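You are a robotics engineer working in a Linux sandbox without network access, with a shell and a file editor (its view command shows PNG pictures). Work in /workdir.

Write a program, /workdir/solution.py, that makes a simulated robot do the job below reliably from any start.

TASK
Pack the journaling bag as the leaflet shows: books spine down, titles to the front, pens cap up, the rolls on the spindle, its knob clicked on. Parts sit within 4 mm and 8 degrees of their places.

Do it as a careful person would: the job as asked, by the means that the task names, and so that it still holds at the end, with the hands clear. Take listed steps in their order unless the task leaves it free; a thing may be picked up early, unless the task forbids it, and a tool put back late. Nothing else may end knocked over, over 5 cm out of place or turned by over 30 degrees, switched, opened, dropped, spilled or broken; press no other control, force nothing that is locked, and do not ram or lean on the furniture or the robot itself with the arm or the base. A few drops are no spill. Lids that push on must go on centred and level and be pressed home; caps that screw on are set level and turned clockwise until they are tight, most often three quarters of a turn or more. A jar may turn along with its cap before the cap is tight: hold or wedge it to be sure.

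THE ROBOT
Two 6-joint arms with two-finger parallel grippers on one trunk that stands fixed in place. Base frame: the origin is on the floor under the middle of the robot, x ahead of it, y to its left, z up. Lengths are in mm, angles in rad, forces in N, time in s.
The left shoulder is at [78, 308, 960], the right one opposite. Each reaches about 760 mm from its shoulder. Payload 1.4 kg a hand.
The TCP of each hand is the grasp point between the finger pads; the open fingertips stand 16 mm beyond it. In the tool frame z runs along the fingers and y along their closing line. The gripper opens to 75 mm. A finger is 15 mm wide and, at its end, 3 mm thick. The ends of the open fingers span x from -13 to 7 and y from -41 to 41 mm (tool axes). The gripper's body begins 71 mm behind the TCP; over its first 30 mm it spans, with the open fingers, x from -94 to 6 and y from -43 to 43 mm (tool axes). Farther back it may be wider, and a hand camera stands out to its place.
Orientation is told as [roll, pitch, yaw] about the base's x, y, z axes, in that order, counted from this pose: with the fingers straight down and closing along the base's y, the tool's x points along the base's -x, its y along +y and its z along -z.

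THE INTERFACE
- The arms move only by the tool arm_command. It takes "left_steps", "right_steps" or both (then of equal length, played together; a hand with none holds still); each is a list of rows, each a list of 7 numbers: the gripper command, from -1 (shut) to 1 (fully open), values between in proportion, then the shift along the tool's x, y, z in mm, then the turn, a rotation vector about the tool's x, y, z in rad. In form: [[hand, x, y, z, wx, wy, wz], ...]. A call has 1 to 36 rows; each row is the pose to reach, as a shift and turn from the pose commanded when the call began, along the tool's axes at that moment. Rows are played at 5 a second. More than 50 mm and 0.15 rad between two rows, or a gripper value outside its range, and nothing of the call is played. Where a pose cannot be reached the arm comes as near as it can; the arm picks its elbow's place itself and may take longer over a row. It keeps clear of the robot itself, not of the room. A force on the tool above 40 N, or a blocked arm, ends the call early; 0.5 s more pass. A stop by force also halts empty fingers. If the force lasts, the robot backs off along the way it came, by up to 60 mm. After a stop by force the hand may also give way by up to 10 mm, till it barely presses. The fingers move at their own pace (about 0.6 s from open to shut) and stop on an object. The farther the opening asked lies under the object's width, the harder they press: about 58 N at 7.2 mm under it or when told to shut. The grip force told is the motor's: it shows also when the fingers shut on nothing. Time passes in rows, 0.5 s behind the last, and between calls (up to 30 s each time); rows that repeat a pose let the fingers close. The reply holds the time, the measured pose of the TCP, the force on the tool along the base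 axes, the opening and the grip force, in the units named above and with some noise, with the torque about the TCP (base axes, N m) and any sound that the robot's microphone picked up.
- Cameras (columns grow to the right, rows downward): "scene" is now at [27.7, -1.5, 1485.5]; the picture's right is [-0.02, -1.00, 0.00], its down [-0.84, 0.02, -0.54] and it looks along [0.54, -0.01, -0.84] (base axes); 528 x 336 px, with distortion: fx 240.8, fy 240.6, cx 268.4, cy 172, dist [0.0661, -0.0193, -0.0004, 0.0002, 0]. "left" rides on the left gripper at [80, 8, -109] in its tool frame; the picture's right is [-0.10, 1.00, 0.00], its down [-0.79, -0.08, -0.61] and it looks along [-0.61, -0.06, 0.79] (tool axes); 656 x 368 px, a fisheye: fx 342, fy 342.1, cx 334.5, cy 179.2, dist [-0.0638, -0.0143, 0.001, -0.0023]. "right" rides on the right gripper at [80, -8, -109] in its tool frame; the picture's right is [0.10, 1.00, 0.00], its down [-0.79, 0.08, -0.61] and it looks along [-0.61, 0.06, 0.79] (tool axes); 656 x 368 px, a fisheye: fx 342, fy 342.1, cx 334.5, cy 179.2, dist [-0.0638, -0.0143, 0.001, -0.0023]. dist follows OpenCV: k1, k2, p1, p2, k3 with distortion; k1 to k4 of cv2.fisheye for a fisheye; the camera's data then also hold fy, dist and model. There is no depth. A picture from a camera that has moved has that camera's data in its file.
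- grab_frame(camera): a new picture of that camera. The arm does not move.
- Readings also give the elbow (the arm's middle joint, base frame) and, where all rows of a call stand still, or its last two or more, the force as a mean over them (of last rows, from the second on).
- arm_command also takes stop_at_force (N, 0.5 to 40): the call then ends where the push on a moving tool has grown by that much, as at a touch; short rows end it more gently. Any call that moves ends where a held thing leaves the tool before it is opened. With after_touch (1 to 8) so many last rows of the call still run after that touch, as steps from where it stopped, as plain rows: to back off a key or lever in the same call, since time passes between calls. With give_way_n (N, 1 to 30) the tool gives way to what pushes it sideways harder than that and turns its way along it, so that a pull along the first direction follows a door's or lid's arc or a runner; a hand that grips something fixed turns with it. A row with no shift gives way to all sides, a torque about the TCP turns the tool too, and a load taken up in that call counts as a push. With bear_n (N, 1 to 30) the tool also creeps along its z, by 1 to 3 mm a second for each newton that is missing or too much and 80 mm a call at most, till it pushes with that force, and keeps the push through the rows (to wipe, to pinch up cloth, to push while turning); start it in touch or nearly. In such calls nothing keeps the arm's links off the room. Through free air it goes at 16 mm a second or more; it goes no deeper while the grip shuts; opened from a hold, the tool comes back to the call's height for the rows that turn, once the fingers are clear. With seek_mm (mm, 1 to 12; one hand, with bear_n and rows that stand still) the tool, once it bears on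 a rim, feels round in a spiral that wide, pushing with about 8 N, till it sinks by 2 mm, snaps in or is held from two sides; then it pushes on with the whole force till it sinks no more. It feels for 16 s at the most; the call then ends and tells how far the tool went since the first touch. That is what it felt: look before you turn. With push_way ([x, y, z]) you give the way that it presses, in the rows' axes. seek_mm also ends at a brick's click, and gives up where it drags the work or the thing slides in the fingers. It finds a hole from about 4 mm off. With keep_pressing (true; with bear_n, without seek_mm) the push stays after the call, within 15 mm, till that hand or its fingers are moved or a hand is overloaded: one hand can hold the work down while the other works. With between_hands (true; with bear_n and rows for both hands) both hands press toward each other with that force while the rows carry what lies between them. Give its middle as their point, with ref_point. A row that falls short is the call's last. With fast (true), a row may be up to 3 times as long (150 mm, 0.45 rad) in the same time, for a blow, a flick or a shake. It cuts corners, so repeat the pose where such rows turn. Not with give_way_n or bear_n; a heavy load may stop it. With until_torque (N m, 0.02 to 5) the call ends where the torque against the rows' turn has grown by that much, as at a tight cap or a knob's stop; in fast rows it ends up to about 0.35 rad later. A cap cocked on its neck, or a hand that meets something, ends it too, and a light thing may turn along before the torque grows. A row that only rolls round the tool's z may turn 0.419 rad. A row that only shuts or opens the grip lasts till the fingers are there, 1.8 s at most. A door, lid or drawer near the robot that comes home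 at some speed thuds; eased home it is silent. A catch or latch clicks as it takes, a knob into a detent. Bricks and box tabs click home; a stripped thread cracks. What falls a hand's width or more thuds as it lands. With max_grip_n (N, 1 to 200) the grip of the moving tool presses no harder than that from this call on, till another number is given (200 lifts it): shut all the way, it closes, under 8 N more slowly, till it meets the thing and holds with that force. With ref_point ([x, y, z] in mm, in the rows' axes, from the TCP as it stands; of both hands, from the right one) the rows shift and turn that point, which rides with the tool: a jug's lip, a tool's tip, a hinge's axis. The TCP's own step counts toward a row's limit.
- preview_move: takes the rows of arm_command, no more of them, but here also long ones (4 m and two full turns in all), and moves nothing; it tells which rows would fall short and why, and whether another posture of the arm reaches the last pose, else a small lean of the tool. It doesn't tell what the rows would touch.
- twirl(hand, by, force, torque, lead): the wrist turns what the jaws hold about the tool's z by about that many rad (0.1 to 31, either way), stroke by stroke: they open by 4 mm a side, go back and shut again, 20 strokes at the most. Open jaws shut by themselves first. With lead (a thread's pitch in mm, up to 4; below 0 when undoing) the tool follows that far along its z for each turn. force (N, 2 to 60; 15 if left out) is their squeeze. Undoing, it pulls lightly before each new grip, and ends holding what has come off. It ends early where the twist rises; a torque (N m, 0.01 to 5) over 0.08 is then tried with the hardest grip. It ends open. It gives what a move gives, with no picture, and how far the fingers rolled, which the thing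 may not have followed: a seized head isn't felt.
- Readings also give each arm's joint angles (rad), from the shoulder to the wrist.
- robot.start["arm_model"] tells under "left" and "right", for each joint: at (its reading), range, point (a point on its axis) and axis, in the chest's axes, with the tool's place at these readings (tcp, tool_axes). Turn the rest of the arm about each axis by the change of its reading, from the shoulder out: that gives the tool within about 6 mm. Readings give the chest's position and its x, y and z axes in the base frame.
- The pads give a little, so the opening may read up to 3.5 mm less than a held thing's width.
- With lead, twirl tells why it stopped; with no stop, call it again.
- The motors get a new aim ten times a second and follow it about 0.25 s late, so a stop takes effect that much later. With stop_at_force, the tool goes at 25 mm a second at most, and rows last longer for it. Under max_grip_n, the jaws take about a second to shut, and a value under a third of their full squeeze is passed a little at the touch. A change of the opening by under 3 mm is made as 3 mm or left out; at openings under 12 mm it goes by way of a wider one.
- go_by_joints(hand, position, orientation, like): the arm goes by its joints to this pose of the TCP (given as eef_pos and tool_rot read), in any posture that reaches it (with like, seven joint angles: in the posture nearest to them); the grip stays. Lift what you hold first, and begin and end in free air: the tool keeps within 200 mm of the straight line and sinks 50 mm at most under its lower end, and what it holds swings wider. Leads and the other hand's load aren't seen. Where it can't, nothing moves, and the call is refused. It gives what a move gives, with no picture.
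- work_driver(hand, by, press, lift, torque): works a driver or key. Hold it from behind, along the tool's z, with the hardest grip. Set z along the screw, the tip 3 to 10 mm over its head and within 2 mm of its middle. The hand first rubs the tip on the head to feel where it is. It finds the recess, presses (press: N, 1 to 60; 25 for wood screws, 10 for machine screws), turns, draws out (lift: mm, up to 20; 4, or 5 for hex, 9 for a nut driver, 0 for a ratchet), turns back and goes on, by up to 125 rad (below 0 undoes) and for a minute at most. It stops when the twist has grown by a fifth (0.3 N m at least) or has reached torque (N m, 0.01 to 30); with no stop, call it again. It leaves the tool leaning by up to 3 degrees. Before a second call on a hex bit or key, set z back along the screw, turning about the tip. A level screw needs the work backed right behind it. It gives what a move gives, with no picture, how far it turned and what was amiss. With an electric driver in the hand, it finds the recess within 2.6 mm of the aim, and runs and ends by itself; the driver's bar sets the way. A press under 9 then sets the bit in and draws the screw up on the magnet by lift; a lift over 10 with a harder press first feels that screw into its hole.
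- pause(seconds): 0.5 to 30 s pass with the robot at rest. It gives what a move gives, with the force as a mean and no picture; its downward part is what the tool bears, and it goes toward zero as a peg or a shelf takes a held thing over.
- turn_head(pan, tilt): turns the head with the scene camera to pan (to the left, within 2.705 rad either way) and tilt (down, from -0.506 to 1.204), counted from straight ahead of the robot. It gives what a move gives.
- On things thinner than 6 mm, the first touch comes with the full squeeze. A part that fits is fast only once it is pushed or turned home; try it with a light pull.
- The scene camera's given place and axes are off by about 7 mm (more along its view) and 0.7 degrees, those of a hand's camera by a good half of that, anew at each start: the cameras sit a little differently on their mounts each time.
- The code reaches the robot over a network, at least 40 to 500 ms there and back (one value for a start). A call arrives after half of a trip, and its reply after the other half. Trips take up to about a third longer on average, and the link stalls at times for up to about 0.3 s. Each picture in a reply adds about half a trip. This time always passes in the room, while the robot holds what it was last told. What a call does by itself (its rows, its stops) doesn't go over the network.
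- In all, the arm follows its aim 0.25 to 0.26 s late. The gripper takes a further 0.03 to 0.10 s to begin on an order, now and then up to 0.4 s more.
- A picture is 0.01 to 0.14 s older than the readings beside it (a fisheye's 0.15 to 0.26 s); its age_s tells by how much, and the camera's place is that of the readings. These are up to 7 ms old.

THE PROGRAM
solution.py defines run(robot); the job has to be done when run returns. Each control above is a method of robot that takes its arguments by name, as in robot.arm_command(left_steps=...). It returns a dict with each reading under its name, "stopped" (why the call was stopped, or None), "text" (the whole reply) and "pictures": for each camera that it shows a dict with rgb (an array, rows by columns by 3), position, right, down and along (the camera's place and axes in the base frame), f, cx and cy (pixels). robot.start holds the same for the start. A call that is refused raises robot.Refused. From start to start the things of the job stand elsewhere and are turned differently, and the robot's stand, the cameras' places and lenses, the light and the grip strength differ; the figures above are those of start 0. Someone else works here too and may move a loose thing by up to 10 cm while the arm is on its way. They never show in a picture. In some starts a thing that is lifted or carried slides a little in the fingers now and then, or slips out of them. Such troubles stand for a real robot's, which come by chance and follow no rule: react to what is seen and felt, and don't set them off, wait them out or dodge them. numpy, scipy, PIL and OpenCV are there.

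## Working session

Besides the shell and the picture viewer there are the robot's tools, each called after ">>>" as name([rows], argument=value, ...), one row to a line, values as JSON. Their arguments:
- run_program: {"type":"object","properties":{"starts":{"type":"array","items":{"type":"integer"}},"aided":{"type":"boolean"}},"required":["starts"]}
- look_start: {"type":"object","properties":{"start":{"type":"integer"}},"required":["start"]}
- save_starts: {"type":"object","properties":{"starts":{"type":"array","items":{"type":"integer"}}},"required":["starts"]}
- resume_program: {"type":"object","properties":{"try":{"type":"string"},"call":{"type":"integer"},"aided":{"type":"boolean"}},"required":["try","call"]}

Start 0 reads:
time_s: 0.0
left_eef_pos: [293.2, 418.7, 986.1]
left_tool_rot: [0.018, 0.002, 0.004]
left_force: [-0.4, -1.1, 0.5]
left_wrist_torque: [0.01, 0.01, -0.02]
left_gripper_width: 75.0
left_finger_force: 0.0
left_joint angles: [-0.396, 0.106, 0.0, 1.689, 1.34, 1.587, -0.393]
left_elbow: [104.0, 318.9, 1223.1]
right_eef_pos: [226.8, -505.0, 1014.5]
right_tool_rot: [-0.012, -0.002, -0.003]
right_force: [-0.8, -0.1, -0.1]
right_wrist_torque: [0.01, -0.02, 0.05]
right_gripper_width: 75.0
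right_finger_force: 0.2
right_joint angles: [-0.768, 0.082, 0.0, 1.604, 1.447, 1.58, -0.764]
right_elbow: [90.0, -329.0, 1223.1]
chest position: [-0.1, -0.1, 960.0]
chest axes: [[1.0, -0.0002, 0.0], [0.0002, 1.0, 0.0], [0.0, 0.0, 1.0]]
head pan, tilt: [-0.019, 1.005]
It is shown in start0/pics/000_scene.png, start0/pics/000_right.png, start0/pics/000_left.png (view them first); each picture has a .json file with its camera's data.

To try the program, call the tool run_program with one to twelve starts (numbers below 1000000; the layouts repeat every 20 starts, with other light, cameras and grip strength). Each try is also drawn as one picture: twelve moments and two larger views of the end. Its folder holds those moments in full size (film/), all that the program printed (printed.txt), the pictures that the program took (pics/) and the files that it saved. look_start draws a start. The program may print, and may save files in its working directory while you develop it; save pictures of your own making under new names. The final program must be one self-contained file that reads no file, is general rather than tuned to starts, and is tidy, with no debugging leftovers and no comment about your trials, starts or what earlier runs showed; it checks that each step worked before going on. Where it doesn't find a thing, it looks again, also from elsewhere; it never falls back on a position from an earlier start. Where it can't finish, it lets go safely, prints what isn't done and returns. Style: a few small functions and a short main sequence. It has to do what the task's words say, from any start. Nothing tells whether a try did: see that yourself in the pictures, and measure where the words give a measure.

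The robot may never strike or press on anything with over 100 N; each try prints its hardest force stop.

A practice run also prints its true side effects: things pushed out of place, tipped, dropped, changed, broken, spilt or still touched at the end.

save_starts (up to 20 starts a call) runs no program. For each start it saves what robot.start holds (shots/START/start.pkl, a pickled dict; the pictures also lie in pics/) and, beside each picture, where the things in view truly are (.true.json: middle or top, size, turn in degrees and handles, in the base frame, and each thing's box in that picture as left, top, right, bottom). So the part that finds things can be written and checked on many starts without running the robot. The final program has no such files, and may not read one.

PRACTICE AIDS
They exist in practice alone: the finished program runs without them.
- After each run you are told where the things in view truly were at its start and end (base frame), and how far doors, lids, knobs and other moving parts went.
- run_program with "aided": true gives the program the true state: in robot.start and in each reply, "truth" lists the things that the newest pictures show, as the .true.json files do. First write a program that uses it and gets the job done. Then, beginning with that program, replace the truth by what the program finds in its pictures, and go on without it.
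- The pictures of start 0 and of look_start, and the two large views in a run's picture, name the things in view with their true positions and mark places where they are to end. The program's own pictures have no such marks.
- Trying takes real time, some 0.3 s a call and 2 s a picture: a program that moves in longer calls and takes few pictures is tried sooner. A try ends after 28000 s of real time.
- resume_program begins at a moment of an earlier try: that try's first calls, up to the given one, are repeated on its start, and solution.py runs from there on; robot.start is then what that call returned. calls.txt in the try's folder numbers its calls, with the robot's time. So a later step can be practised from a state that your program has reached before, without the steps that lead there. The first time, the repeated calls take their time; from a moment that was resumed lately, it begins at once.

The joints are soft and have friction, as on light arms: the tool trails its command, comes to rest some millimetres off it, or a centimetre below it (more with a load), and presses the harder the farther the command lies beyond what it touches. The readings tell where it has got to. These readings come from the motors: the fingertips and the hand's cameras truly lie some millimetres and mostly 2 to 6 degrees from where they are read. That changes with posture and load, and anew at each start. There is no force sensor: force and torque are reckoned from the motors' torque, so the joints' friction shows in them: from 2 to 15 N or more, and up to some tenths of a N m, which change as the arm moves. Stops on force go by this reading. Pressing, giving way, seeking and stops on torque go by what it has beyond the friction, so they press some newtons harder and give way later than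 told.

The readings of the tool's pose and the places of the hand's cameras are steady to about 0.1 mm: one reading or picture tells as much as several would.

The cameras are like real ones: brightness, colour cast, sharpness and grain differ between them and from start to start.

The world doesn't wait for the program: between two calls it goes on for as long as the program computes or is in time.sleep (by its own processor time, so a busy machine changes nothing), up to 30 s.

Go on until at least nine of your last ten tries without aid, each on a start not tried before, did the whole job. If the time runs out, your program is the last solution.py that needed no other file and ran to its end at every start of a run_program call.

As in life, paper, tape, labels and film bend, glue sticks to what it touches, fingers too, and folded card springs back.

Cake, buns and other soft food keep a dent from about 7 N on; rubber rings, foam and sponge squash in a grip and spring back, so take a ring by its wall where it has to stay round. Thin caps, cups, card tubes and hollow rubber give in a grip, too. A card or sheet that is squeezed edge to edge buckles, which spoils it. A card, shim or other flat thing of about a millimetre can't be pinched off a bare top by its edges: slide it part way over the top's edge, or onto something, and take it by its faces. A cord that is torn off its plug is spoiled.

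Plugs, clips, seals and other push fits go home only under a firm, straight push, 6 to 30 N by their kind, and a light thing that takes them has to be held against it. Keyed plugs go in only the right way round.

```bash
cd /workdir; ls -laR . | head -50; cat start0/pics/*.json; nproc; free -g; python3 -c "import cv2, scipy, numpy; print(cv2.__version__, scipy.__version__, numpy.__version__)"; pip list 2>/dev/null
```

```text
.:
total 16
drwxr-xr-x  4 agent agent 4096 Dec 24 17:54 .
drwxr-xr-x 22 root  root  4096 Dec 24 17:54 ..
drwxr-xr-x  2 agent agent 4096 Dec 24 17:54 pics
drwxr-xr-x  3 agent agent 4096 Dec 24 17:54 start0

./pics:
total 8
drwxr-xr-x 2 agent agent 4096 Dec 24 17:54 .
drwxr-xr-x 4 agent agent 4096 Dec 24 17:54 ..

./start0:
total 12
drwxr-xr-x 3 agent agent 4096 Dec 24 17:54 .
drwxr-xr-x 4 agent agent 4096 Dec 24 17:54 ..
drwxr-xr-x 2 agent agent 4096 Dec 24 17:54 pics

./start0/pics:
total 1012
drwxr-xr-x 2 agent agent   4096 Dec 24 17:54 .
drwxr-xr-x 3 agent agent   4096 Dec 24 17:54 ..
-rw-r--r-- 1 agent agent    273 Jan  1  1970 000_left.json
-rw-r--r-- 1 agent agent 368414 Jan  1  1970 000_left.png
-rw-r--r-- 1 agent agent    271 Jan  1  1970 000_right.json
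-rw-r--r-- 1 agent agent 355807 Jan  1  1970 000_right.png
-rw-r--r-- 1 agent agent    272 Jan  1  1970 000_scene.json
-rw-r--r-- 1 agent agent 288985 Jan  1  1970 000_scene.png
{"position": [213.5, 424.1, 1094.9], "right": [0.0949, 0.9954, 0.017], "down": [0.7881, -0.0855, 0.6096], "along": [0.6081, -0.0445, -0.7925], "f": 342.0, "cx": 334.5, "cy": 179.2, "fy": 342.1, "dist": [-0.0638, -0.0143, 0.001, -0.0023], "model": "fisheye", "age_s": 0.208}{"position": [147.2, -511.1, 1124.8], "right": [-0.0929, 0.9956, -0.012], "down": [0.7869, 0.0808, 0.6118], "along": [0.61, 0.0474, -0.791], "f": 342.0, "cx": 334.5, "cy": 179.2, "fy": 342.1, "dist": [-0.0638, -0.0143, 0.001, -0.0023], "model": "fisheye", "age_s": 0.239}{"position": [27.7, -1.5, 1485.5], "right": [-0.0203, -0.9998, 0.0], "down": [-0.844, 0.0171, -0.536], "along": [0.5359, -0.0109, -0.8442], "f": 240.8, "cx": 268.4, "cy": 172.0, "fy": 240.6, "dist": [0.0661, -0.0193, -0.0004, 0.0002, 0], "model": "radial", "age_s": 0.037}2
               total        used        free      shared  buff/cache   available
Mem:               3           0           3           0           0           3
Swap:              0           0           0
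4.12.0 1.16.1 2.3.5
```

View /workdir/start0/pics/000_scene.png

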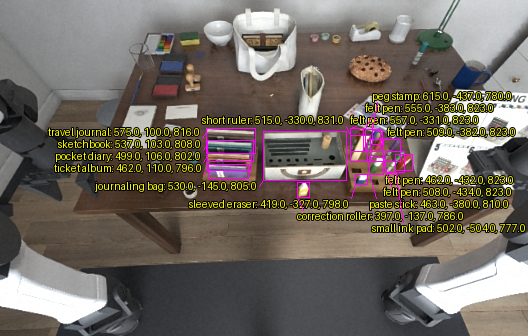

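View /workdir/start0/pics/000_right.png

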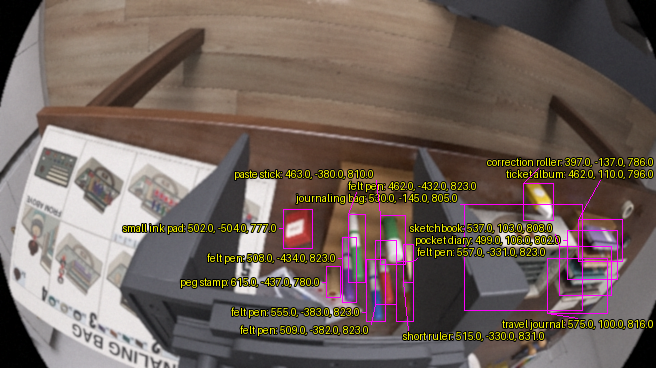

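View /workdir/start0/pics/000_left.png

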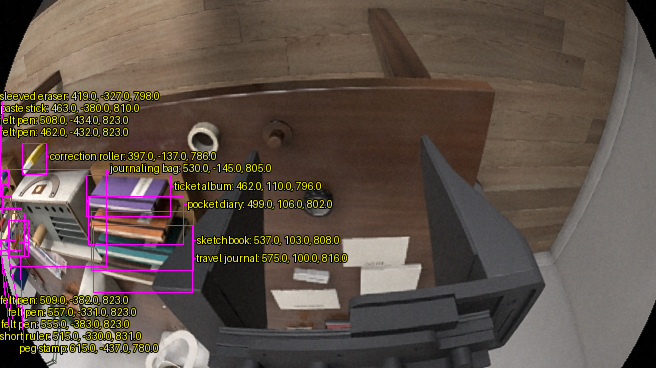

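>>> save_starts(starts=[0,1,2,3,4,5,6,7,8,9,10,11,12,13,14,15,16,17,18,19])

```text
shots/0: start.pkl, pics/000_scene.true.json, pics/000_right.true.json, pics/000_left.true.json
shots/1: start.pkl, pics/000_scene.true.json, pics/000_right.true.json, pics/000_left.true.json
shots/2: start.pkl, pics/000_scene.true.json, pics/000_right.true.json, pics/000_left.true.json
shots/3: start.pkl, pics/000_scene.true.json, pics/000_right.true.json, pics/000_left.true.json
shots/4: start.pkl, pics/000_scene.true.json, pics/000_right.true.json, pics/000_left.true.json
shots/5: start.pkl, pics/000_scene.true.json, pics/000_right.true.json, pics/000_left.true.json
shots/6: start.pkl, pics/000_scene.true.json, pics/000_right.true.json, pics/000_left.true.json
shots/7: start.pkl, pics/000_scene.true.json, pics/000_right.true.json, pics/000_left.true.json
shots/8: start.pkl, pics/000_scene.true.json, pics/000_right.true.json, pics/000_left.true.json
shots/9: start.pkl, pics/000_scene.true.json, pics/000_right.true.json, pics/000_left.true.json
shots/10: start.pkl, pics/000_scene.true.json, pics/000_right.true.json, pics/000_left.true.json
shots/11: start.pkl, pics/000_scene.true.json, pics/000_right.true.json, pics/000_left.true.json
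shots/12: start.pkl, pics/000_scene.true.json, pics/000_right.true.json, pics/000_left.true.json
shots/13: start.pkl, pics/000_scene.true.json, pics/000_right.true.json, pics/000_left.true.json
shots/14: start.pkl, pics/000_scene.true.json, pics/000_right.true.json, pics/000_left.true.json
shots/15: start.pkl, pics/000_scene.true.json, pics/000_right.true.json, pics/000_left.true.json
shots/16: start.pkl, pics/000_scene.true.json, pics/000_right.true.json, pics/000_left.true.json
shots/17: start.pkl, pics/000_scene.true.json, pics/000_right.true.json, pics/000_left.true.json
shots/18: start.pkl, pics/000_scene.true.json, pics/000_right.true.json, pics/000_left.true.json
shots/19: start.pkl, pics/000_scene.true.json, pics/000_right.true.json, pics/000_left.true.json
```

>>> look_start(start=1)

```text
time_s: 0.0
left_eef_pos: [261.2, 461.4, 984.9]
left_tool_rot: [0.014, 0.002, 0.005]
left_force: [0.0, 0.6, 0.0]
left_wrist_torque: [0.0, 0.03, 0.0]
left_gripper_width: 74.9
left_finger_force: 0.1
left_joint angles: [-0.576, 0.075, 0.0, 1.728, 1.332, 1.583, -0.569]
left_elbow: [94.1, 322.1, 1223.0]
right_eef_pos: [263.6, -464.4, 986.5]
right_tool_rot: [-0.016, 0.005, -0.004]
right_force: [0.0, 0.5, 0.1]
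right_wrist_torque: [-0.01, 0.01, -0.01]
right_gripper_width: 74.9
right_finger_force: 0.0
right_joint angles: [-0.578, 0.091, 0.0, 1.705, 1.342, 1.587, -0.574]
right_elbow: [97.1, -324.0, 1223.1]
chest position: [0.1, 0.0, 960.0]
chest axes: [[1.0, -0.0002, 0.0], [0.0002, 1.0, 0.0], [0.0, 0.0, 1.0]]
head pan, tilt: [0.031, 0.929]
pictures: runs/002_start1/pics/000_scene.png, runs/002_start1/pics/000_right.png, runs/002_start1/pics/000_left.png
```

```bash
cd /workdir; ls -R shots/0 runs; cat shots/0/pics/000_scene.true.json; echo; cat shots/0/pics/000_left.true.json; python3 -c "
import pickle
d=pickle.load(open('shots/0/start.pkl','rb'))
for k,v in d.items():
    if k=='pictures':
        for c,p in v.items(): print(c,{a:(b if a!='rgb' else b.shape) for a,b in p.items()})
    else: print(k,':',v)
"
```

```text
runs:
002_start1

runs/002_start1:
pics

runs/002_start1/pics:
000_left.json
000_left.png
000_right.json
000_right.png
000_scene.json
000_scene.png

shots/0:
pics
start.pkl

shots/0/pics:
000_left.json
000_left.png
000_left.true.json
000_right.json
000_right.png
000_right.true.json
000_scene.json
000_scene.png
000_scene.true.json
{"time_s": 0.0, "things": [{"name": "journaling bag", "centre": [530.0, -145.0, 805.0], "size": [270.0, 150.0, 111.0], "yaw": -90.0, "tilt": 0, "foot_top_z": [750.0, 861.0], "box": [263, 131, 346, 180]}, {"name": "ticket album", "centre": [462.0, 110.0, 796.0], "size": [125.0, 10.0, 80.0], "yaw": -95.0, "tilt": 0, "foot_top_z": [756.0, 836.0], "box": [208, 164, 248, 178]}, {"name": "pocket diary", "centre": [499.0, 106.0, 802.0], "size": [140.0, 12.0, 92.0], "yaw": -95.0, "tilt": 0, "foot_top_z": [756.0, 848.0], "box": [207, 153, 251, 170]}, {"name": "sketchbook", "centre": [537.0, 103.0, 808.0], "size": [148.0, 14.0, 105.0], "yaw": -95.0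, "tilt": 0, "foot_top_z": [756.0, 861.0], "box": [207, 140, 253, 161]}, {"name": "travel journal", "centre": [575.0, 100.0, 816.0], "size": [160.0, 16.0, 120.0], "yaw": -95.0, "tilt": 0, "foot_top_z": [756.0, 876.0], "box": [206, 128, 255, 153]}, {"name": "felt pen", "centre": [509.0, -382.0, 823.0], "size": [13.0, 13.0, 135.0], "yaw": -92.0, "tilt": 0, "foot_top_z": [756.0, 891.0], "box": [367, 139, 383, 161]}, {"name": "felt pen", "centre": [557.0, -331.0, 823.0], "size": [13.0, 13.0, 135.0], "yaw": -92.0, "tilt": 0, "foot_top_z": [756.0, 891.0], "box": [350, 128, 363, 151]}, {"name": "felt pen", "centre": [462.0, -432.0, 823.0], "size": [13.0, 13.0, 135.0], "yaw": -92.0, "tilt": 0, "foot_top_z": [756.0, 891.0], "box": [385, 151, 404, 172]}, {"name": "felt pen", "centre": [555.0, -383.0, 823.0], "size": [13.0, 13.0, 135.0], "yaw": -92.0, "tilt": 0, "foot_top_z": [756.0, 891.0], "box": [365, 129, 380, 151]}, {"name": "felt pen", "centre": [508.0, -434.0, 823.0], "size": [13.0, 13.0, 135.0], "yaw": -92.0, "tilt": 0, "foot_top_z": [756.0, 891.0], "box": [383, 139, 400, 161]}, {"name": "short ruler", "centre": [515.0, -330.0, 831.0], "size": [26.0, 4.0, 150.0], "yaw": -92.0, "tilt": 3, "foot_top_z": [756.0, 906.0], "box": [350, 135, 370, 161]}, {"name": "paste stick", "centre": [463.0, -380.0, 810.0], "size": [20.0, 20.0, 85.0], "yaw": -92.0, "tilt": 0, "foot_top_z": [768.0, 853.0], "box": [369, 157, 383, 174]}, {"name": "sleeved eraser", "centre": [419.0, -327.0, 798.0], "size": [22.0, 12.0, 60.0], "yaw": -92.0, "tilt": 0, "foot_top_z": [768.0, 828.0], "box": [355, 174, 367, 184]}, {"name": "correction roller", "centre": [397.0, -137.0, 786.0], "size": [30.0, 16.0, 72.0], "yaw": 100.0, "tilt": 0, "foot_top_z": [750.0, 822.0], "box": [297, 182, 309, 197]}, {"name": "peg stamp",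 "centre": [615.0, -437.0, 780.0], "size": [18.0, 18.0, 61.0], "yaw": 148.0, "tilt": 0, "foot_top_z": [750.0, 811.0], "box": [372, 130, 382, 144]}, {"name": "small ink pad", "centre": [502.0, -504.0, 777.0], "size": [36.0, 17.0, 54.0], "yaw": 123.0, "tilt": 0, "foot_top_z": [750.0, 804.0], "box": [395, 154, 412, 170]}]}
{"time_s": 0.0, "things": [{"name": "journaling bag", "centre": [530.0, -145.0, 805.0], "size": [270.0, 150.0, 111.0], "yaw": -90.0, "tilt": 0, "foot_top_z": [750.0, 861.0], "box": [9, 169, 106, 266]}, {"name": "ticket album", "centre": [462.0, 110.0, 796.0], "size": [125.0, 10.0, 80.0], "yaw": -95.0, "tilt": 0, "foot_top_z": [756.0, 836.0], "box": [86, 175, 170, 216]}, {"name": "pocket diary", "centre": [499.0, 106.0, 802.0], "size": [140.0, 12.0, 92.0], "yaw": -95.0, "tilt": 0, "foot_top_z": [756.0, 848.0], "box": [88, 196, 183, 244]}, {"name": "sketchbook", "centre": [537.0, 103.0, 808.0], "size": [148.0, 14.0, 105.0], "yaw": -95.0, "tilt": 0, "foot_top_z": [756.0, 861.0], "box": [91, 211, 193, 270]}, {"name": "travel journal", "centre": [575.0, 100.0, 816.0], "size": [160.0, 16.0, 120.0], "yaw": -95.0, "tilt": 0, "foot_top_z": [756.0, 876.0], "box": [93, 225, 192, 292]}, {"name": "felt pen", "centre": [509.0, -382.0, 823.0], "size": [13.0, 13.0, 135.0], "yaw": -92.0, "tilt": 0, "foot_top_z": [756.0, 891.0], "box": [-6, 201, 15, 240]}, {"name": "felt pen", "centre": [557.0, -331.0, 823.0], "size": [13.0, 13.0, 135.0], "yaw": -92.0, "tilt": 0, "foot_top_z": [756.0, 891.0], "box": [8, 220, 28, 256]}, {"name": "felt pen", "centre": [462.0, -432.0, 823.0], "size": [13.0, 13.0, 135.0], "yaw": -92.0, "tilt": 0, "foot_top_z": [756.0, 891.0], "box": [-11, 186, 2, 213]}, {"name": "felt pen", "centre": [555.0, -383.0, 823.0], "size": [13.0, 13.0, 135.0], "yaw":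 -92.0, "tilt": 0, "foot_top_z": [756.0, 891.0], "box": [1, 213, 24, 255]}, {"name": "felt pen", "centre": [508.0, -434.0, 823.0], "size": [13.0, 13.0, 135.0], "yaw": -92.0, "tilt": 0, "foot_top_z": [756.0, 891.0], "box": [-10, 196, 11, 239]}, {"name": "short ruler", "centre": [515.0, -330.0, 831.0], "size": [26.0, 4.0, 150.0], "yaw": -92.0, "tilt": 3, "foot_top_z": [756.0, 906.0], "box": [-2, 208, 21, 250]}, {"name": "paste stick", "centre": [463.0, -380.0, 810.0], "size": [20.0, 20.0, 85.0], "yaw": -92.0, "tilt": 0, "foot_top_z": [768.0, 853.0], "box": [-7, 184, 9, 213]}, {"name": "sleeved eraser", "centre": [419.0, -327.0, 798.0], "size": [22.0, 12.0, 60.0], "yaw": -92.0, "tilt": 0, "foot_top_z": [768.0, 828.0], "box": [-4, 170, 8, 187]}, {"name": "correction roller", "centre": [397.0, -137.0, 786.0], "size": [30.0, 16.0, 72.0], "yaw": 100.0, "tilt": 0, "foot_top_z": [750.0, 822.0], "box": [22, 143, 46, 174]}, {"name": "peg stamp", "centre": [615.0, -437.0, 780.0], "size": [18.0, 18.0, 61.0], "yaw": 148.0, "tilt": 0, "foot_top_z": [750.0, 811.0], "box": [19, 227, 28, 242]}, {"name": "small ink pad", "centre": [502.0, -504.0, 777.0], "size": [36.0, 17.0, 54.0], "yaw": 123.0, "tilt": 0, "foot_top_z": [750.0, 804.0]}]}stopped : None
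text : time_s: 0.0
left_eef_pos: [293.2, 418.7, 986.1]
left_tool_rot: [0.018, 0.002, 0.004]
left_force: [-0.4, -1.1, 0.5]
left_wrist_torque: [0.01, 0.01, -0.02]
left_gripper_width: 75.0
left_finger_force: 0.0
left_joint angles: [-0.396, 0.106, 0.0, 1.689, 1.34, 1.587, -0.393]
left_elbow: [104.0, 318.9, 1223.1]
right_eef_pos: [226.8, -505.0, 1014.5]
right_tool_rot: [-0.012, -0.002, -0.003]
right_force: [-0.8, -0.1, -0.1]
right_wrist_torque: [0.01, -0.02, 0.05]
right_gripper_width: 75.0
right_finger_force: 0.2
right_joint angles: [-0.768, 0.082, 0.0, 1.604, 1.447, 1.58, -0.764]
right_elbow: [90.0, -329.0, 1223.1]
chest position: [-0.1, -0.1, 960.0]
chest axes: [[1.0, -0.0002, 0.0], [0.0002, 1.0, 0.0], [0.0, 0.0, 1.0]]
head pan, tilt: [-0.019, 1.005]
time_s : 0.0
left_eef_pos : [293.2, 418.7, 986.1]
left_tool_rot : [0.018, 0.002, 0.004]
left_force : [-0.4, -1.1, 0.5]
left_wrist_torque : [0.01, 0.01, -0.02]
left_gripper_width : 75.0
left_finger_force : 0.0
left_joint angles : [-0.396, 0.106, 0.0, 1.689, 1.34, 1.587, -0.393]
left_elbow : [104.0, 318.9, 1223.1]
right_eef_pos : [226.8, -505.0, 1014.5]
right_tool_rot : [-0.012, -0.002, -0.003]
right_force : [-0.8, -0.1, -0.1]
right_wrist_torque : [0.01, -0.02, 0.05]
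right_gripper_width : 75.0
right_finger_force : 0.2
right_joint angles : [-0.768, 0.082, 0.0, 1.604, 1.447, 1.58, -0.764]
right_elbow : [90.0, -329.0, 1223.1]
chest position : [-0.1, -0.1, 960.0]
chest axes : [[1.0, -0.0002, 0.0], [0.0002, 1.0, 0.0], [0.0, 0.0, 1.0]]
head pan, tilt : [-0.019, 1.005]
scene {'position': array([  27.7,   -1.5, 1485.5]), 'right': array([-0.0203, -0.9998,  0.    ]), 'down': array([-0.844 ,  0.0171, -0.536 ]), 'along': array([ 0.5359, -0.0109, -0.8442]), 'f': 240.8, 'cx': 268.4, 'cy': 172.0, 'fy': 240.6, 'dist': array([ 0.0661, -0.0193, -0.0004,  0.0002,  0.    ]), 'model': 'radial', 'age_s': 0.037, 'rgb': (336, 528, 3)}
right {'position': array([ 147.2, -511.1, 1124.8]), 'right': array([-0.0929,  0.9956, -0.012 ]), 'down': array([0.7869, 0.0808, 0.6118]), 'along': array([ 0.61  ,  0.0474, -0.791 ]), 'f': 342.0, 'cx': 334.5, 'cy': 179.2, 'fy': 342.1, 'dist': array([-0.0638, -0.0143,  0.001 , -0.0023]), 'model': 'fisheye', 'age_s': 0.239, 'rgb': (368, 656, 3)}
left {'position': array([ 213.5,  424.1, 1094.9]), 'right': array([0.0949, 0.9954, 0.017 ]), 'down': array([ 0.7881, -0.0855,  0.6096]), 'along': array([ 0.6081, -0.0445, -0.7925]), 'f': 342.0, 'cx': 334.5, 'cy': 179.2, 'fy': 342.1, 'dist': array([-0.0638, -0.0143,  0.001 , -0.0023]), 'model': 'fisheye', 'age_s': 0.208, 'rgb': (368, 656, 3)}
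arm_model : {'left': {'at': [-0.39689, 0.10629, 0.0, 1.69018, 1.33971, 1.58685, -0.39252], 'range': [[-2.58309, 3.01942], [-1.53589, 2.05949], [0.0, 0.0], [0.03491, 3.05433], [-1.53589, 1.53589], [0.03491, 3.10669], [-2.05949, 2.05949]], 'point': [[60.0, 300.0, -40.9], [78.5, 307.7, 0.0], [78.5, 307.7, 0.0], [104.3, 318.5, 262.5], [336.9, 416.0, 266.2], [373.7, 431.5, 192.4], [337.2, 416.8, 156.9]], 'axis': [[0.0, 0.0, -1.0], [-0.3866, 0.9223, 0.0], [0.0, 0.0, 0.0], [-0.3866, 0.9223, 0.0], [-0.3866, 0.9223, 0.0], [0.9223, 0.3866, 0.0055], [0.0012, -0.0169, 0.9999]], 'slides': [False, False, False, False, False, False, False], 'tcp': [293.0, 418.8, 26.0], 'tool_axes': [[-1.0, -0.0044, 0.0011], [-0.0044, 0.9998, 0.0169], [-0.0012, 0.0169, -0.9999]]}, 'right': {'at': [-0.76742, 0.08151, 0.0, 1.60361, 1.44705, 1.57865, -0.76463], 'range': [[-2.58309, 3.01942], [-1.53589, 2.05949], [0.0, 0.0], [0.03491, 3.05433], [-1.53589, 1.53589], [0.03491, 3.10669], [-2.05949, 2.05949]], 'point': [[60.0, -300.0, -40.9], [74.4, -313.9, 0.0], [74.4, -313.9, 0.0], [89.9, -328.8, 263.1], [270.0, -502.5, 294.8], [298.9, -530.4, 221.2], [270.5, -503.4, 185.5]], 'axis': [[0.0, 0.0, 1.0], [0.6942, 0.7198, 0.0], [0.0, 0.0, 0.0], [0.6942, 0.7198, 0.0], [0.6942, 0.7198, 0.0], [-0.7197, 0.6942, -0.0093], [0.0012, -0.0122, -0.9999]], 'slides': [False, False, False, False, False, False, False], 'tcp': [226.7, -504.9, 54.4], 'tool_axes': [[-1.0, 0.0027, -0.0013], [0.0027, 0.9999, -0.0121], [0.0012, -0.0122, -0.9999]]}}
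```

View /workdir/runs/002_start1/pics/000_scene.png

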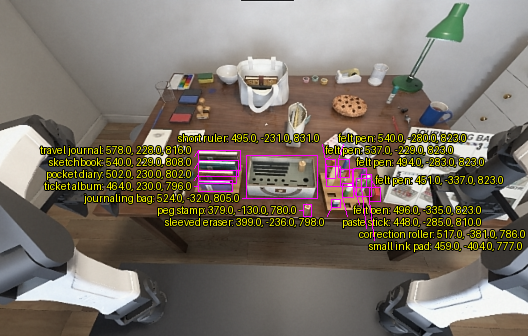

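```bash
cd /workdir; mkdir -p v; python3 -c "
import json,cv2,numpy as np
for s in range(20):
    T={}
    for c in ['scene','left','right']:
        for t in json.load(open(f'shots/{s}/pics/000_{c}.true.json'))['things']:
            T[(t['name'],tuple(t['centre']))]=t
    if s<3:
        for k,t in T.items(): print(s,t['name'],t['centre'],t['size'],t['yaw'],t['tilt'],t['foot_top_z'],[k for k in t if k not in ('name','centre','size','yaw','tilt','foot_top_z','box')])
    else:
        print(s,[(t['name'][:12],[int(x) for x in t['centre'][:2]],int(t['yaw'])) for t in T.values()])
im=cv2.imread('shots/0/pics/000_scene.png')
cv2.imwrite('v/a.png',cv2.resize(im[0:240,60:528],None,fx=3.5,fy=3.5,interpolation=cv2.INTER_CUBIC))
im=cv2.imread('shots/0/pics/000_right.png')
cv2.imwrite('v/b.png',cv2.resize(im,None,fx=2.5,fy=2.5,interpolation=cv2.INTER_CUBIC))
"
```

```text
0 journaling bag [530.0, -145.0, 805.0] [270.0, 150.0, 111.0] -90.0 0 [750.0, 861.0] []
0 ticket album [462.0, 110.0, 796.0] [125.0, 10.0, 80.0] -95.0 0 [756.0, 836.0] []
0 pocket diary [499.0, 106.0, 802.0] [140.0, 12.0, 92.0] -95.0 0 [756.0, 848.0] []
0 sketchbook [537.0, 103.0, 808.0] [148.0, 14.0, 105.0] -95.0 0 [756.0, 861.0] []
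0 travel journal [575.0, 100.0, 816.0] [160.0, 16.0, 120.0] -95.0 0 [756.0, 876.0] []
0 felt pen [509.0, -382.0, 823.0] [13.0, 13.0, 135.0] -92.0 0 [756.0, 891.0] []
0 felt pen [557.0, -331.0, 823.0] [13.0, 13.0, 135.0] -92.0 0 [756.0, 891.0] []
0 felt pen [462.0, -432.0, 823.0] [13.0, 13.0, 135.0] -92.0 0 [756.0, 891.0] []
0 felt pen [555.0, -383.0, 823.0] [13.0, 13.0, 135.0] -92.0 0 [756.0, 891.0] []
0 felt pen [508.0, -434.0, 823.0] [13.0, 13.0, 135.0] -92.0 0 [756.0, 891.0] []
0 short ruler [515.0, -330.0, 831.0] [26.0, 4.0, 150.0] -92.0 3 [756.0, 906.0] []
0 paste stick [463.0, -380.0, 810.0] [20.0, 20.0, 85.0] -92.0 0 [768.0, 853.0] []
0 sleeved eraser [419.0, -327.0, 798.0] [22.0, 12.0, 60.0] -92.0 0 [768.0, 828.0] []
0 correction roller [397.0, -137.0, 786.0] [30.0, 16.0, 72.0] 100.0 0 [750.0, 822.0] []
0 peg stamp [615.0, -437.0, 780.0] [18.0, 18.0, 61.0] 148.0 0 [750.0, 811.0] []
0 small ink pad [502.0, -504.0, 777.0] [36.0, 17.0, 54.0] 123.0 0 [750.0, 804.0] []
1 journaling bag [524.0, -32.0, 805.0] [270.0, 150.0, 111.0] -91.0 0 [750.0, 861.0] []
1 ticket album [464.0, 230.0, 796.0] [125.0, 10.0, 80.0] -91.0 0 [756.0, 836.0] []
1 pocket diary [502.0, 230.0, 802.0] [140.0, 12.0, 92.0] -91.0 0 [756.0, 848.0] []
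1 sketchbook [540.0, 229.0, 808.0] [148.0, 14.0, 105.0] -91.0 0 [756.0, 861.0] []
1 travel journal [578.0, 228.0, 816.0] [160.0, 16.0, 120.0] -91.0 0 [756.0, 876.0] []
1 felt pen [494.0, -283.0, 823.0] [13.0, 13.0, 135.0] -87.0 0 [756.0, 891.0] []
1 felt pen [537.0, -229.0, 823.0] [13.0, 13.0, 135.0] -87.0 0 [756.0, 891.0] []
1 felt pen [451.0, -337.0, 823.0] [13.0, 13.0, 135.0] -87.0 0 [756.0, 891.0] []
1 felt pen [540.0, -280.0, 823.0] [13.0, 13.0, 135.0] -87.0 0 [756.0, 891.0] []
1 felt pen [496.0, -335.0, 823.0] [13.0, 13.0, 135.0] -87.0 0 [756.0, 891.0] []
1 short ruler [495.0, -231.0, 831.0] [26.0, 4.0, 150.0] -87.0 3 [756.0, 906.0] []
1 paste stick [448.0, -285.0, 810.0] [20.0, 20.0, 85.0] -87.0 0 [768.0, 853.0] []
1 sleeved eraser [399.0, -236.0, 798.0] [22.0, 12.0, 60.0] -87.0 0 [768.0, 828.0] []
1 correction roller [517.0, -381.0, 786.0] [30.0, 16.0, 72.0] 46.0 0 [750.0, 822.0] []
1 peg stamp [379.0, -130.0, 780.0] [18.0, 18.0, 61.0] -25.0 0 [750.0, 811.0] []
1 small ink pad [459.0, -404.0, 777.0] [36.0, 17.0, 54.0] 174.0 0 [750.0, 804.0] []
2 journaling bag [396.0, -40.0, 805.0] [270.0, 150.0, 111.0] -95.0 0 [750.0, 861.0] []
2 ticket album [330.0, 213.0, 796.0] [125.0, 10.0, 80.0] -83.0 0 [756.0, 836.0] []
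2 pocket diary [368.0, 217.0, 802.0] [140.0, 12.0, 92.0] -83.0 0 [756.0, 848.0] []
2 sketchbook [405.0, 222.0, 808.0] [148.0, 14.0, 105.0] -83.0 0 [756.0, 861.0] []
2 travel journal [443.0, 227.0, 816.0] [160.0, 16.0, 120.0] -83.0 0 [756.0, 876.0] []
2 felt pen [414.0, -294.0, 823.0] [13.0, 13.0, 135.0] -94.0 0 [756.0, 891.0] []
2 felt pen [464.0, -245.0, 823.0] [13.0, 13.0, 135.0] -94.0 0 [756.0, 891.0] []
2 felt pen [365.0, -343.0, 823.0] [13.0, 13.0, 135.0] -94.0 0 [756.0, 891.0] []
2 felt pen [460.0, -297.0, 823.0] [13.0, 13.0, 135.0] -94.0 0 [756.0, 891.0] []
2 felt pen [411.0, -346.0, 823.0] [13.0, 13.0, 135.0] -94.0 0 [756.0, 891.0] []
2 short ruler [421.0, -243.0, 831.0] [26.0, 4.0, 150.0] -94.0 3 [756.0, 906.0] []
2 paste stick [368.0, -291.0, 810.0] [20.0, 20.0, 85.0] -94.0 0 [768.0, 853.0] []
2 sleeved eraser [326.0, -237.0, 798.0] [22.0, 12.0, 60.0] -94.0 0 [768.0, 828.0] []
2 correction roller [342.0, -409.0, 786.0] [30.0, 16.0, 72.0] 4.0 0 [750.0, 822.0] []
2 peg stamp [529.0, -19.0, 780.0] [18.0, 18.0, 61.0] 14.0 0 [750.0, 811.0] []
2 small ink pad [282.0, -366.0, 777.0] [36.0, 17.0, 54.0] 61.0 0 [750.0, 804.0] []
3 [('journaling b', [380, 5], -90), ('ticket album', [365, 276], -99), ('pocket diary', [402, 269], -99), ('sketchbook', [440, 263], -99), ('travel journ', [477, 257], -99), ('felt pen', [403, -233], -86), ('felt pen', [445, -178], -86), ('felt pen', [360, -288], -86), ('felt pen', [449, -230], -86), ('felt pen', [406, -285], -86), ('short ruler', [403, -181], -86), ('paste stick', [357, -236], -86), ('sleeved eras', [307, -187], -86), ('correction r', [231, -92], 128), ('peg stamp', [486, -40], 25), ('small ink pa', [400, -360], -98)]
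4 [('journaling b', [504, -7], -76), ('ticket album', [384, 269], -96), ('pocket diary', [422, 265], -96), ('sketchbook', [460, 260], -96), ('travel journ', [498, 256], -96), ('felt pen', [486, -266], -80), ('felt pen', [523, -206], -80), ('felt pen', [450, -325], -80), ('felt pen', [532, -258], -80), ('felt pen', [495, -317], -80), ('short ruler', [481, -214], -80), ('paste stick', [441, -273], -80), ('sleeved eras', [387, -230], -80), ('correction r', [340, -195], -56), ('peg stamp', [334, -112], 51), ('small ink pa', [325, -250], 80)]
5 [('journaling b', [384, -46], -90), ('ticket album', [270, 216], -85), ('pocket diary', [308, 220], -85), ('sketchbook', [346, 224], -85), ('travel journ', [383, 227], -85), ('felt pen', [373, -295], -90), ('felt pen', [419, -243], -90), ('felt pen', [327, -347], -90), ('felt pen', [419, -295], -90), ('felt pen', [373, -347], -90), ('short ruler', [376, -243], -90), ('paste stick', [327, -295], -90), ('sleeved eras', [281, -243], -90), ('correction r', [279, -183], -117), ('peg stamp', [256, -391], -157), ('small ink pa', [505, -248], 136)]
6 [('journaling b', [434, -43], -89), ('ticket album', [334, 214], -87), ('pocket diary', [372, 216], -87), ('sketchbook', [410, 218], -87), ('travel journ', [448, 220], -87), ('felt pen', [410, -282], -87), ('felt pen', [453, -228], -87), ('felt pen', [366, -336], -87), ('felt pen', [456, -280], -87), ('felt pen', [412, -334], -87), ('short ruler', [411, -230], -87), ('paste stick', [364, -284], -87), ('sleeved eras', [316, -234], -87), ('correction r', [310, -157], 5), ('peg stamp', [529, -209], 113), ('small ink pa', [351, -407], 168)]
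7 [('journaling b', [476, -162], -90), ('ticket album', [476, 109], -90), ('pocket diary', [514, 109], -90), ('sketchbook', [552, 109], -90), ('travel journ', [590, 109], -90), ('felt pen', [523, -395], -90), ('felt pen', [569, -343], -90), ('felt pen', [477, -447], -90), ('felt pen', [569, -395], -90), ('felt pen', [523, -447], -90), ('short ruler', [526, -343], -90), ('paste stick', [477, -395], -90), ('sleeved eras', [431, -343], -90), ('correction r', [664, -257], 177), ('peg stamp', [610, -344], -19), ('small ink pa', [384, -489], -132)]
8 [('journaling b', [473, -152], -85), ('ticket album', [322, 126], -99), ('pocket diary', [359, 121], -99), ('sketchbook', [397, 115], -99), ('travel journ', [435, 109], -99), ('felt pen', [423, -395], -90), ('felt pen', [469, -343], -90), ('felt pen', [377, -447], -90), ('felt pen', [469, -395], -90), ('felt pen', [423, -447], -90), ('short ruler', [426, -343], -90), ('paste stick', [377, -395], -90), ('sleeved eras', [331, -343], -90), ('correction r', [518, -350], 40), ('peg stamp', [274, -250], 133), ('small ink pa', [284, -514], 160)]
9 [('journaling b', [406, 57], -92), ('ticket album', [326, 303], -87), ('pocket diary', [364, 306], -87), ('sketchbook', [402, 308], -87), ('travel journ', [440, 310], -87), ('felt pen', [409, -182], -93), ('felt pen', [457, -132], -93), ('felt pen', [361, -231], -93), ('felt pen', [455, -184], -93), ('felt pen', [406, -234], -93), ('short ruler', [415, -130], -93), ('paste stick', [363, -179], -93), ('sleeved eras', [319, -125], -93), ('correction r', [552, 51], 146), ('peg stamp', [529, -111], -10), ('small ink pa', [557, -68], 84)]
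10 [('journaling b', [480, -145], -90), ('ticket album', [370, 101], -90), ('pocket diary', [408, 101], -90), ('sketchbook', [446, 101], -90), ('travel journ', [484, 101], -90), ('felt pen', [497, -378], -89), ('felt pen', [542, -325], -89), ('felt pen', [452, -431], -89), ('felt pen', [543, -377], -89), ('felt pen', [498, -430], -89), ('short ruler', [499, -326], -89), ('paste stick', [451, -379], -89), ('sleeved eras', [404, -328], -89), ('correction r', [590, -212], -180), ('peg stamp', [344, -322], 114), ('small ink pa', [382, -512], -172)]
11 [('journaling b', [425, -35], -86), ('ticket album', [335, 212], -84), ('pocket diary', [372, 216], -84), ('sketchbook', [410, 220], -84), ('travel journ', [448, 224], -84), ('felt pen', [442, -307], -88), ('felt pen', [486, -253], -88), ('felt pen', [398, -360], -88), ('felt pen', [488, -305], -88), ('felt pen', [444, -359], -88), ('short ruler', [444, -255], -88), ('paste stick', [396, -309], -88), ('sleeved eras', [348, -258], -88), ('correction r', [287, -340], -20), ('peg stamp', [302, -418], 165), ('small ink pa', [296, -183], 89)]
12 [('journaling b', [359, 15], -92), ('ticket album', [263, 265], -93), ('pocket diary', [300, 264], -93), ('sketchbook', [338, 262], -93), ('travel journ', [376, 260], -93), ('felt pen', [373, -245], -90), ('felt pen', [419, -193], -90), ('felt pen', [327, -297], -90), ('felt pen', [419, -245], -90), ('felt pen', [373, -297], -90), ('short ruler', [376, -193], -90), ('paste stick', [327, -245], -90), ('sleeved eras', [281, -193], -90), ('correction r', [246, -234], -71), ('peg stamp', [226, -122], -67), ('small ink pa', [466, -194], -169)]
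13 [('journaling b', [465, -49], -97), ('ticket album', [353, 205], -88), ('pocket diary', [391, 207], -88), ('sketchbook', [429, 208], -88), ('travel journ', [467, 209], -88), ('felt pen', [453, -322], -87), ('felt pen', [496, -267], -87), ('felt pen', [411, -377], -87), ('felt pen', [499, -319], -87), ('felt pen', [456, -374], -87), ('short ruler', [454, -270], -87), ('paste stick', [407, -325], -87), ('sleeved eras', [358, -276], -87), ('correction r', [291, -153], -30), ('peg stamp', [295, -6], -155), ('small ink pa', [293, -314], 65)]
14 [('journaling b', [488, -46], -85), ('ticket album', [402, 209], -91), ('pocket diary', [440, 208], -91), ('sketchbook', [478, 207], -91), ('travel journ', [516, 207], -91), ('felt pen', [487, -289], -88), ('felt pen', [531, -235], -88), ('felt pen', [443, -342], -88), ('felt pen', [533, -287], -88), ('felt pen', [489, -341], -88), ('short ruler', [488, -236], -88), ('paste stick', [441, -290], -88), ('sleeved eras', [393, -240], -88), ('correction r', [607, -88], -34), ('peg stamp', [436, -397], 52), ('small ink pa', [567, -249], 65)]
15 [('journaling b', [490, 37], -167), ('ticket album', [456, 285], -95), ('pocket diary', [494, 281], -95), ('sketchbook', [532, 278], -95), ('travel journ', [570, 275], -95), ('felt pen', [486, -223], -93), ('felt pen', [535, -174], -93), ('felt pen', [437, -272], -93), ('felt pen', [532, -226], -93), ('felt pen', [483, -275], -93), ('short ruler', [493, -171], -93), ('paste stick', [440, -220], -93), ('sleeved eras', [397, -166], -93), ('correction r', [411, -310], 179), ('peg stamp', [524, -95], -63), ('small ink pa', [354, -226], 160)]
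16 [('journaling b', [356, -4], -90), ('ticket album', [356, 248], -86), ('pocket diary', [394, 250], -86), ('sketchbook', [432, 253], -86), ('travel journ', [470, 255], -86), ('felt pen', [373, -245], -90), ('felt pen', [419, -193], -90), ('felt pen', [327, -297], -90), ('felt pen', [419, -245], -90), ('felt pen', [373, -297], -90), ('short ruler', [377, -193], -90), ('paste stick', [327, -245], -90), ('sleeved eras', [281, -193], -90), ('correction r', [515, 3], 12), ('peg stamp', [457, -178], -176), ('small ink pa', [248, -359], 35)]
17 [('journaling b', [397, 5], -98), ('ticket album', [352, 256], -74), ('pocket diary', [388, 266], -74), ('sketchbook', [425, 277], -74), ('travel journ', [461, 287], -74), ('felt pen', [348, -237], -90), ('felt pen', [393, -185], -90), ('felt pen', [302, -289], -90), ('felt pen', [394, -237], -90), ('felt pen', [348, -289], -90), ('short ruler', [351, -185], -90), ('paste stick', [302, -237], -90), ('sleeved eras', [255, -186], -90), ('correction r', [401, -337], -59), ('peg stamp', [464, -244], 99), ('small ink pa', [369, -351], 87)]
18 [('journaling b', [488, -56], -90), ('ticket album', [427, 219], -100), ('pocket diary', [465, 212], -100), ('sketchbook', [502, 206], -100), ('travel journ', [540, 199], -100), ('felt pen', [490, -295], -90), ('felt pen', [536, -243], -90), ('felt pen', [444, -347], -90), ('felt pen', [536, -295], -90), ('felt pen', [490, -347], -90), ('short ruler', [494, -243], -90), ('paste stick', [444, -295], -90), ('sleeved eras', [398, -243], -90), ('correction r', [375, -41], 66), ('peg stamp', [389, -413], -150), ('small ink pa', [332, -276], -72)]
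19 [('journaling b', [431, -7], -102), ('ticket album', [323, 270], -95), ('pocket diary', [360, 266], -95), ('sketchbook', [398, 262], -95), ('travel journ', [436, 259], -95), ('felt pen', [360, -253], -91), ('felt pen', [407, -202], -91), ('felt pen', [313, -304], -91), ('felt pen', [406, -254], -91), ('felt pen', [359, -305], -91), ('short ruler', [365, -201], -91), ('paste stick', [314, -252], -91), ('sleeved eras', [269, -198], -91), ('correction r', [239, 13], 52), ('peg stamp', [459, -309], -178), ('small ink pa', [468, -196], 34)]
```

View /workdir/v/a.png

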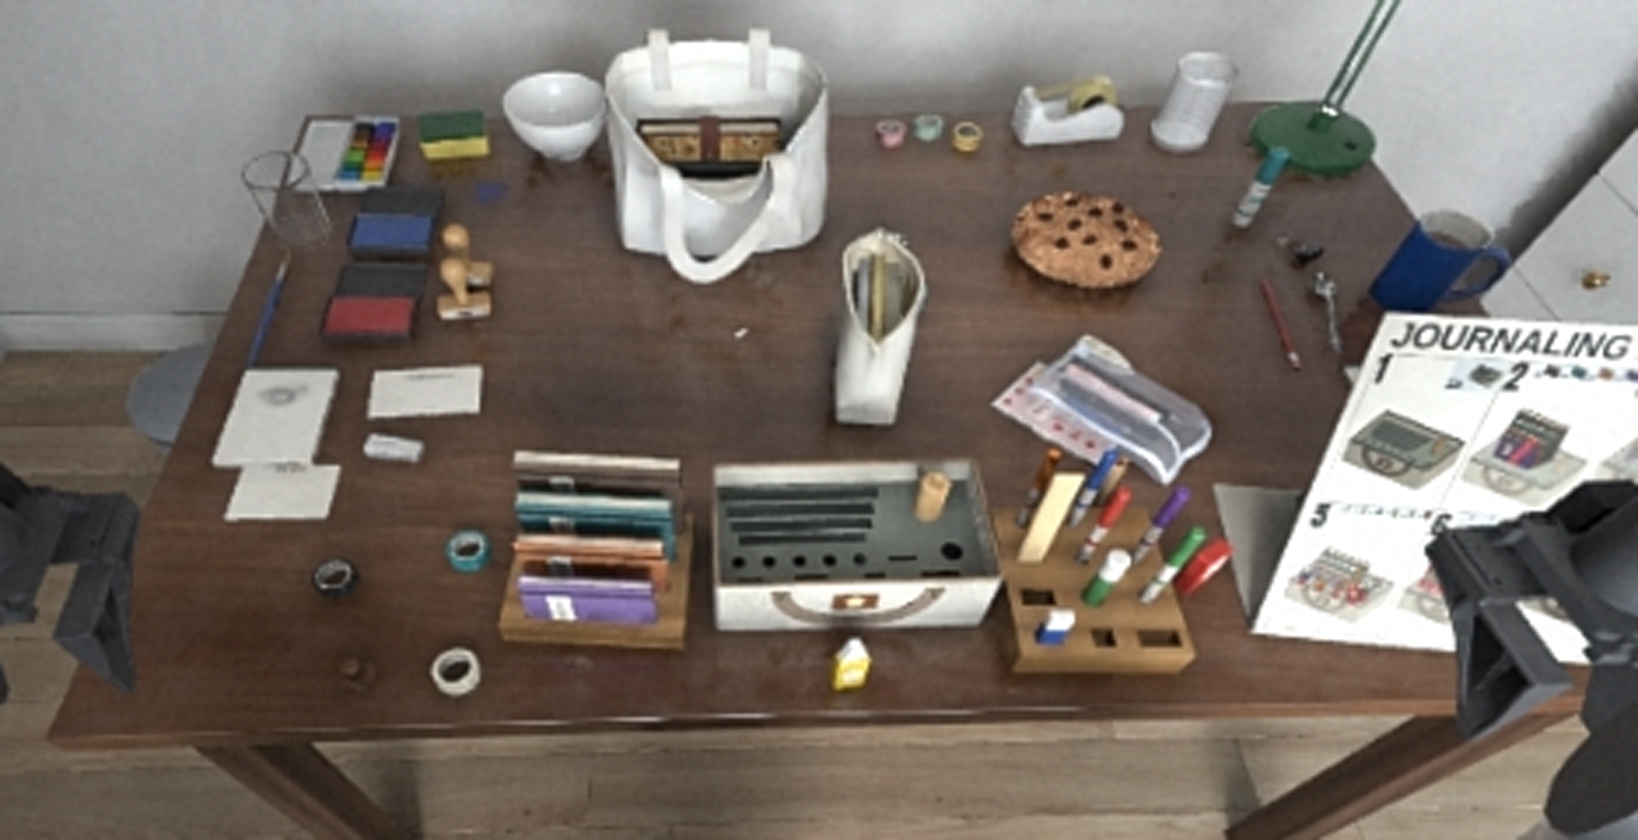

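View /workdir/v/b.png

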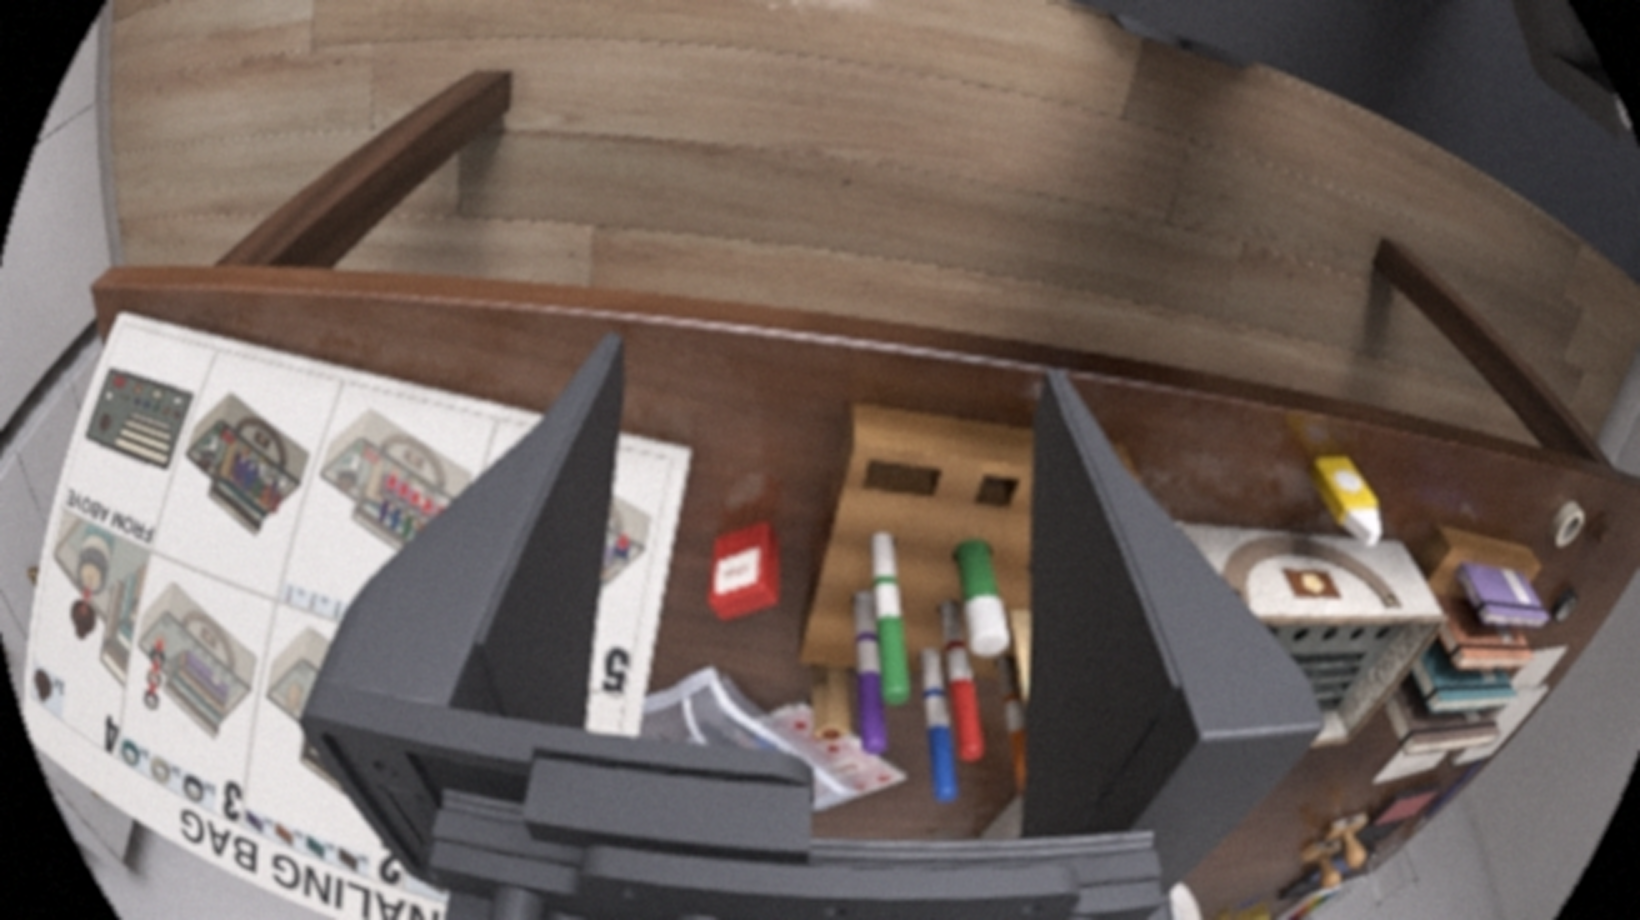

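```bash
cd /workdir; python3 -c "
import json,cv2,numpy as np
for g in range(3):
    ims=[]
    for s in range(g*8,min(20,g*8+8)):
        im=cv2.imread(f'shots/{s}/pics/000_scene.png')[40:270]
        im=cv2.resize(im,None,fx=1.8,fy=1.8,interpolation=cv2.INTER_CUBIC)
        cv2.putText(im,str(s),(5,25),0,0.9,(0,255,255),2)
        ims.append(im)
    cv2.imwrite(f'v/g{g}.png',np.vstack([np.hstack(ims[i:i+2]) for i in range(0,len(ims),2)]))
"
```

```text
(no output)
```

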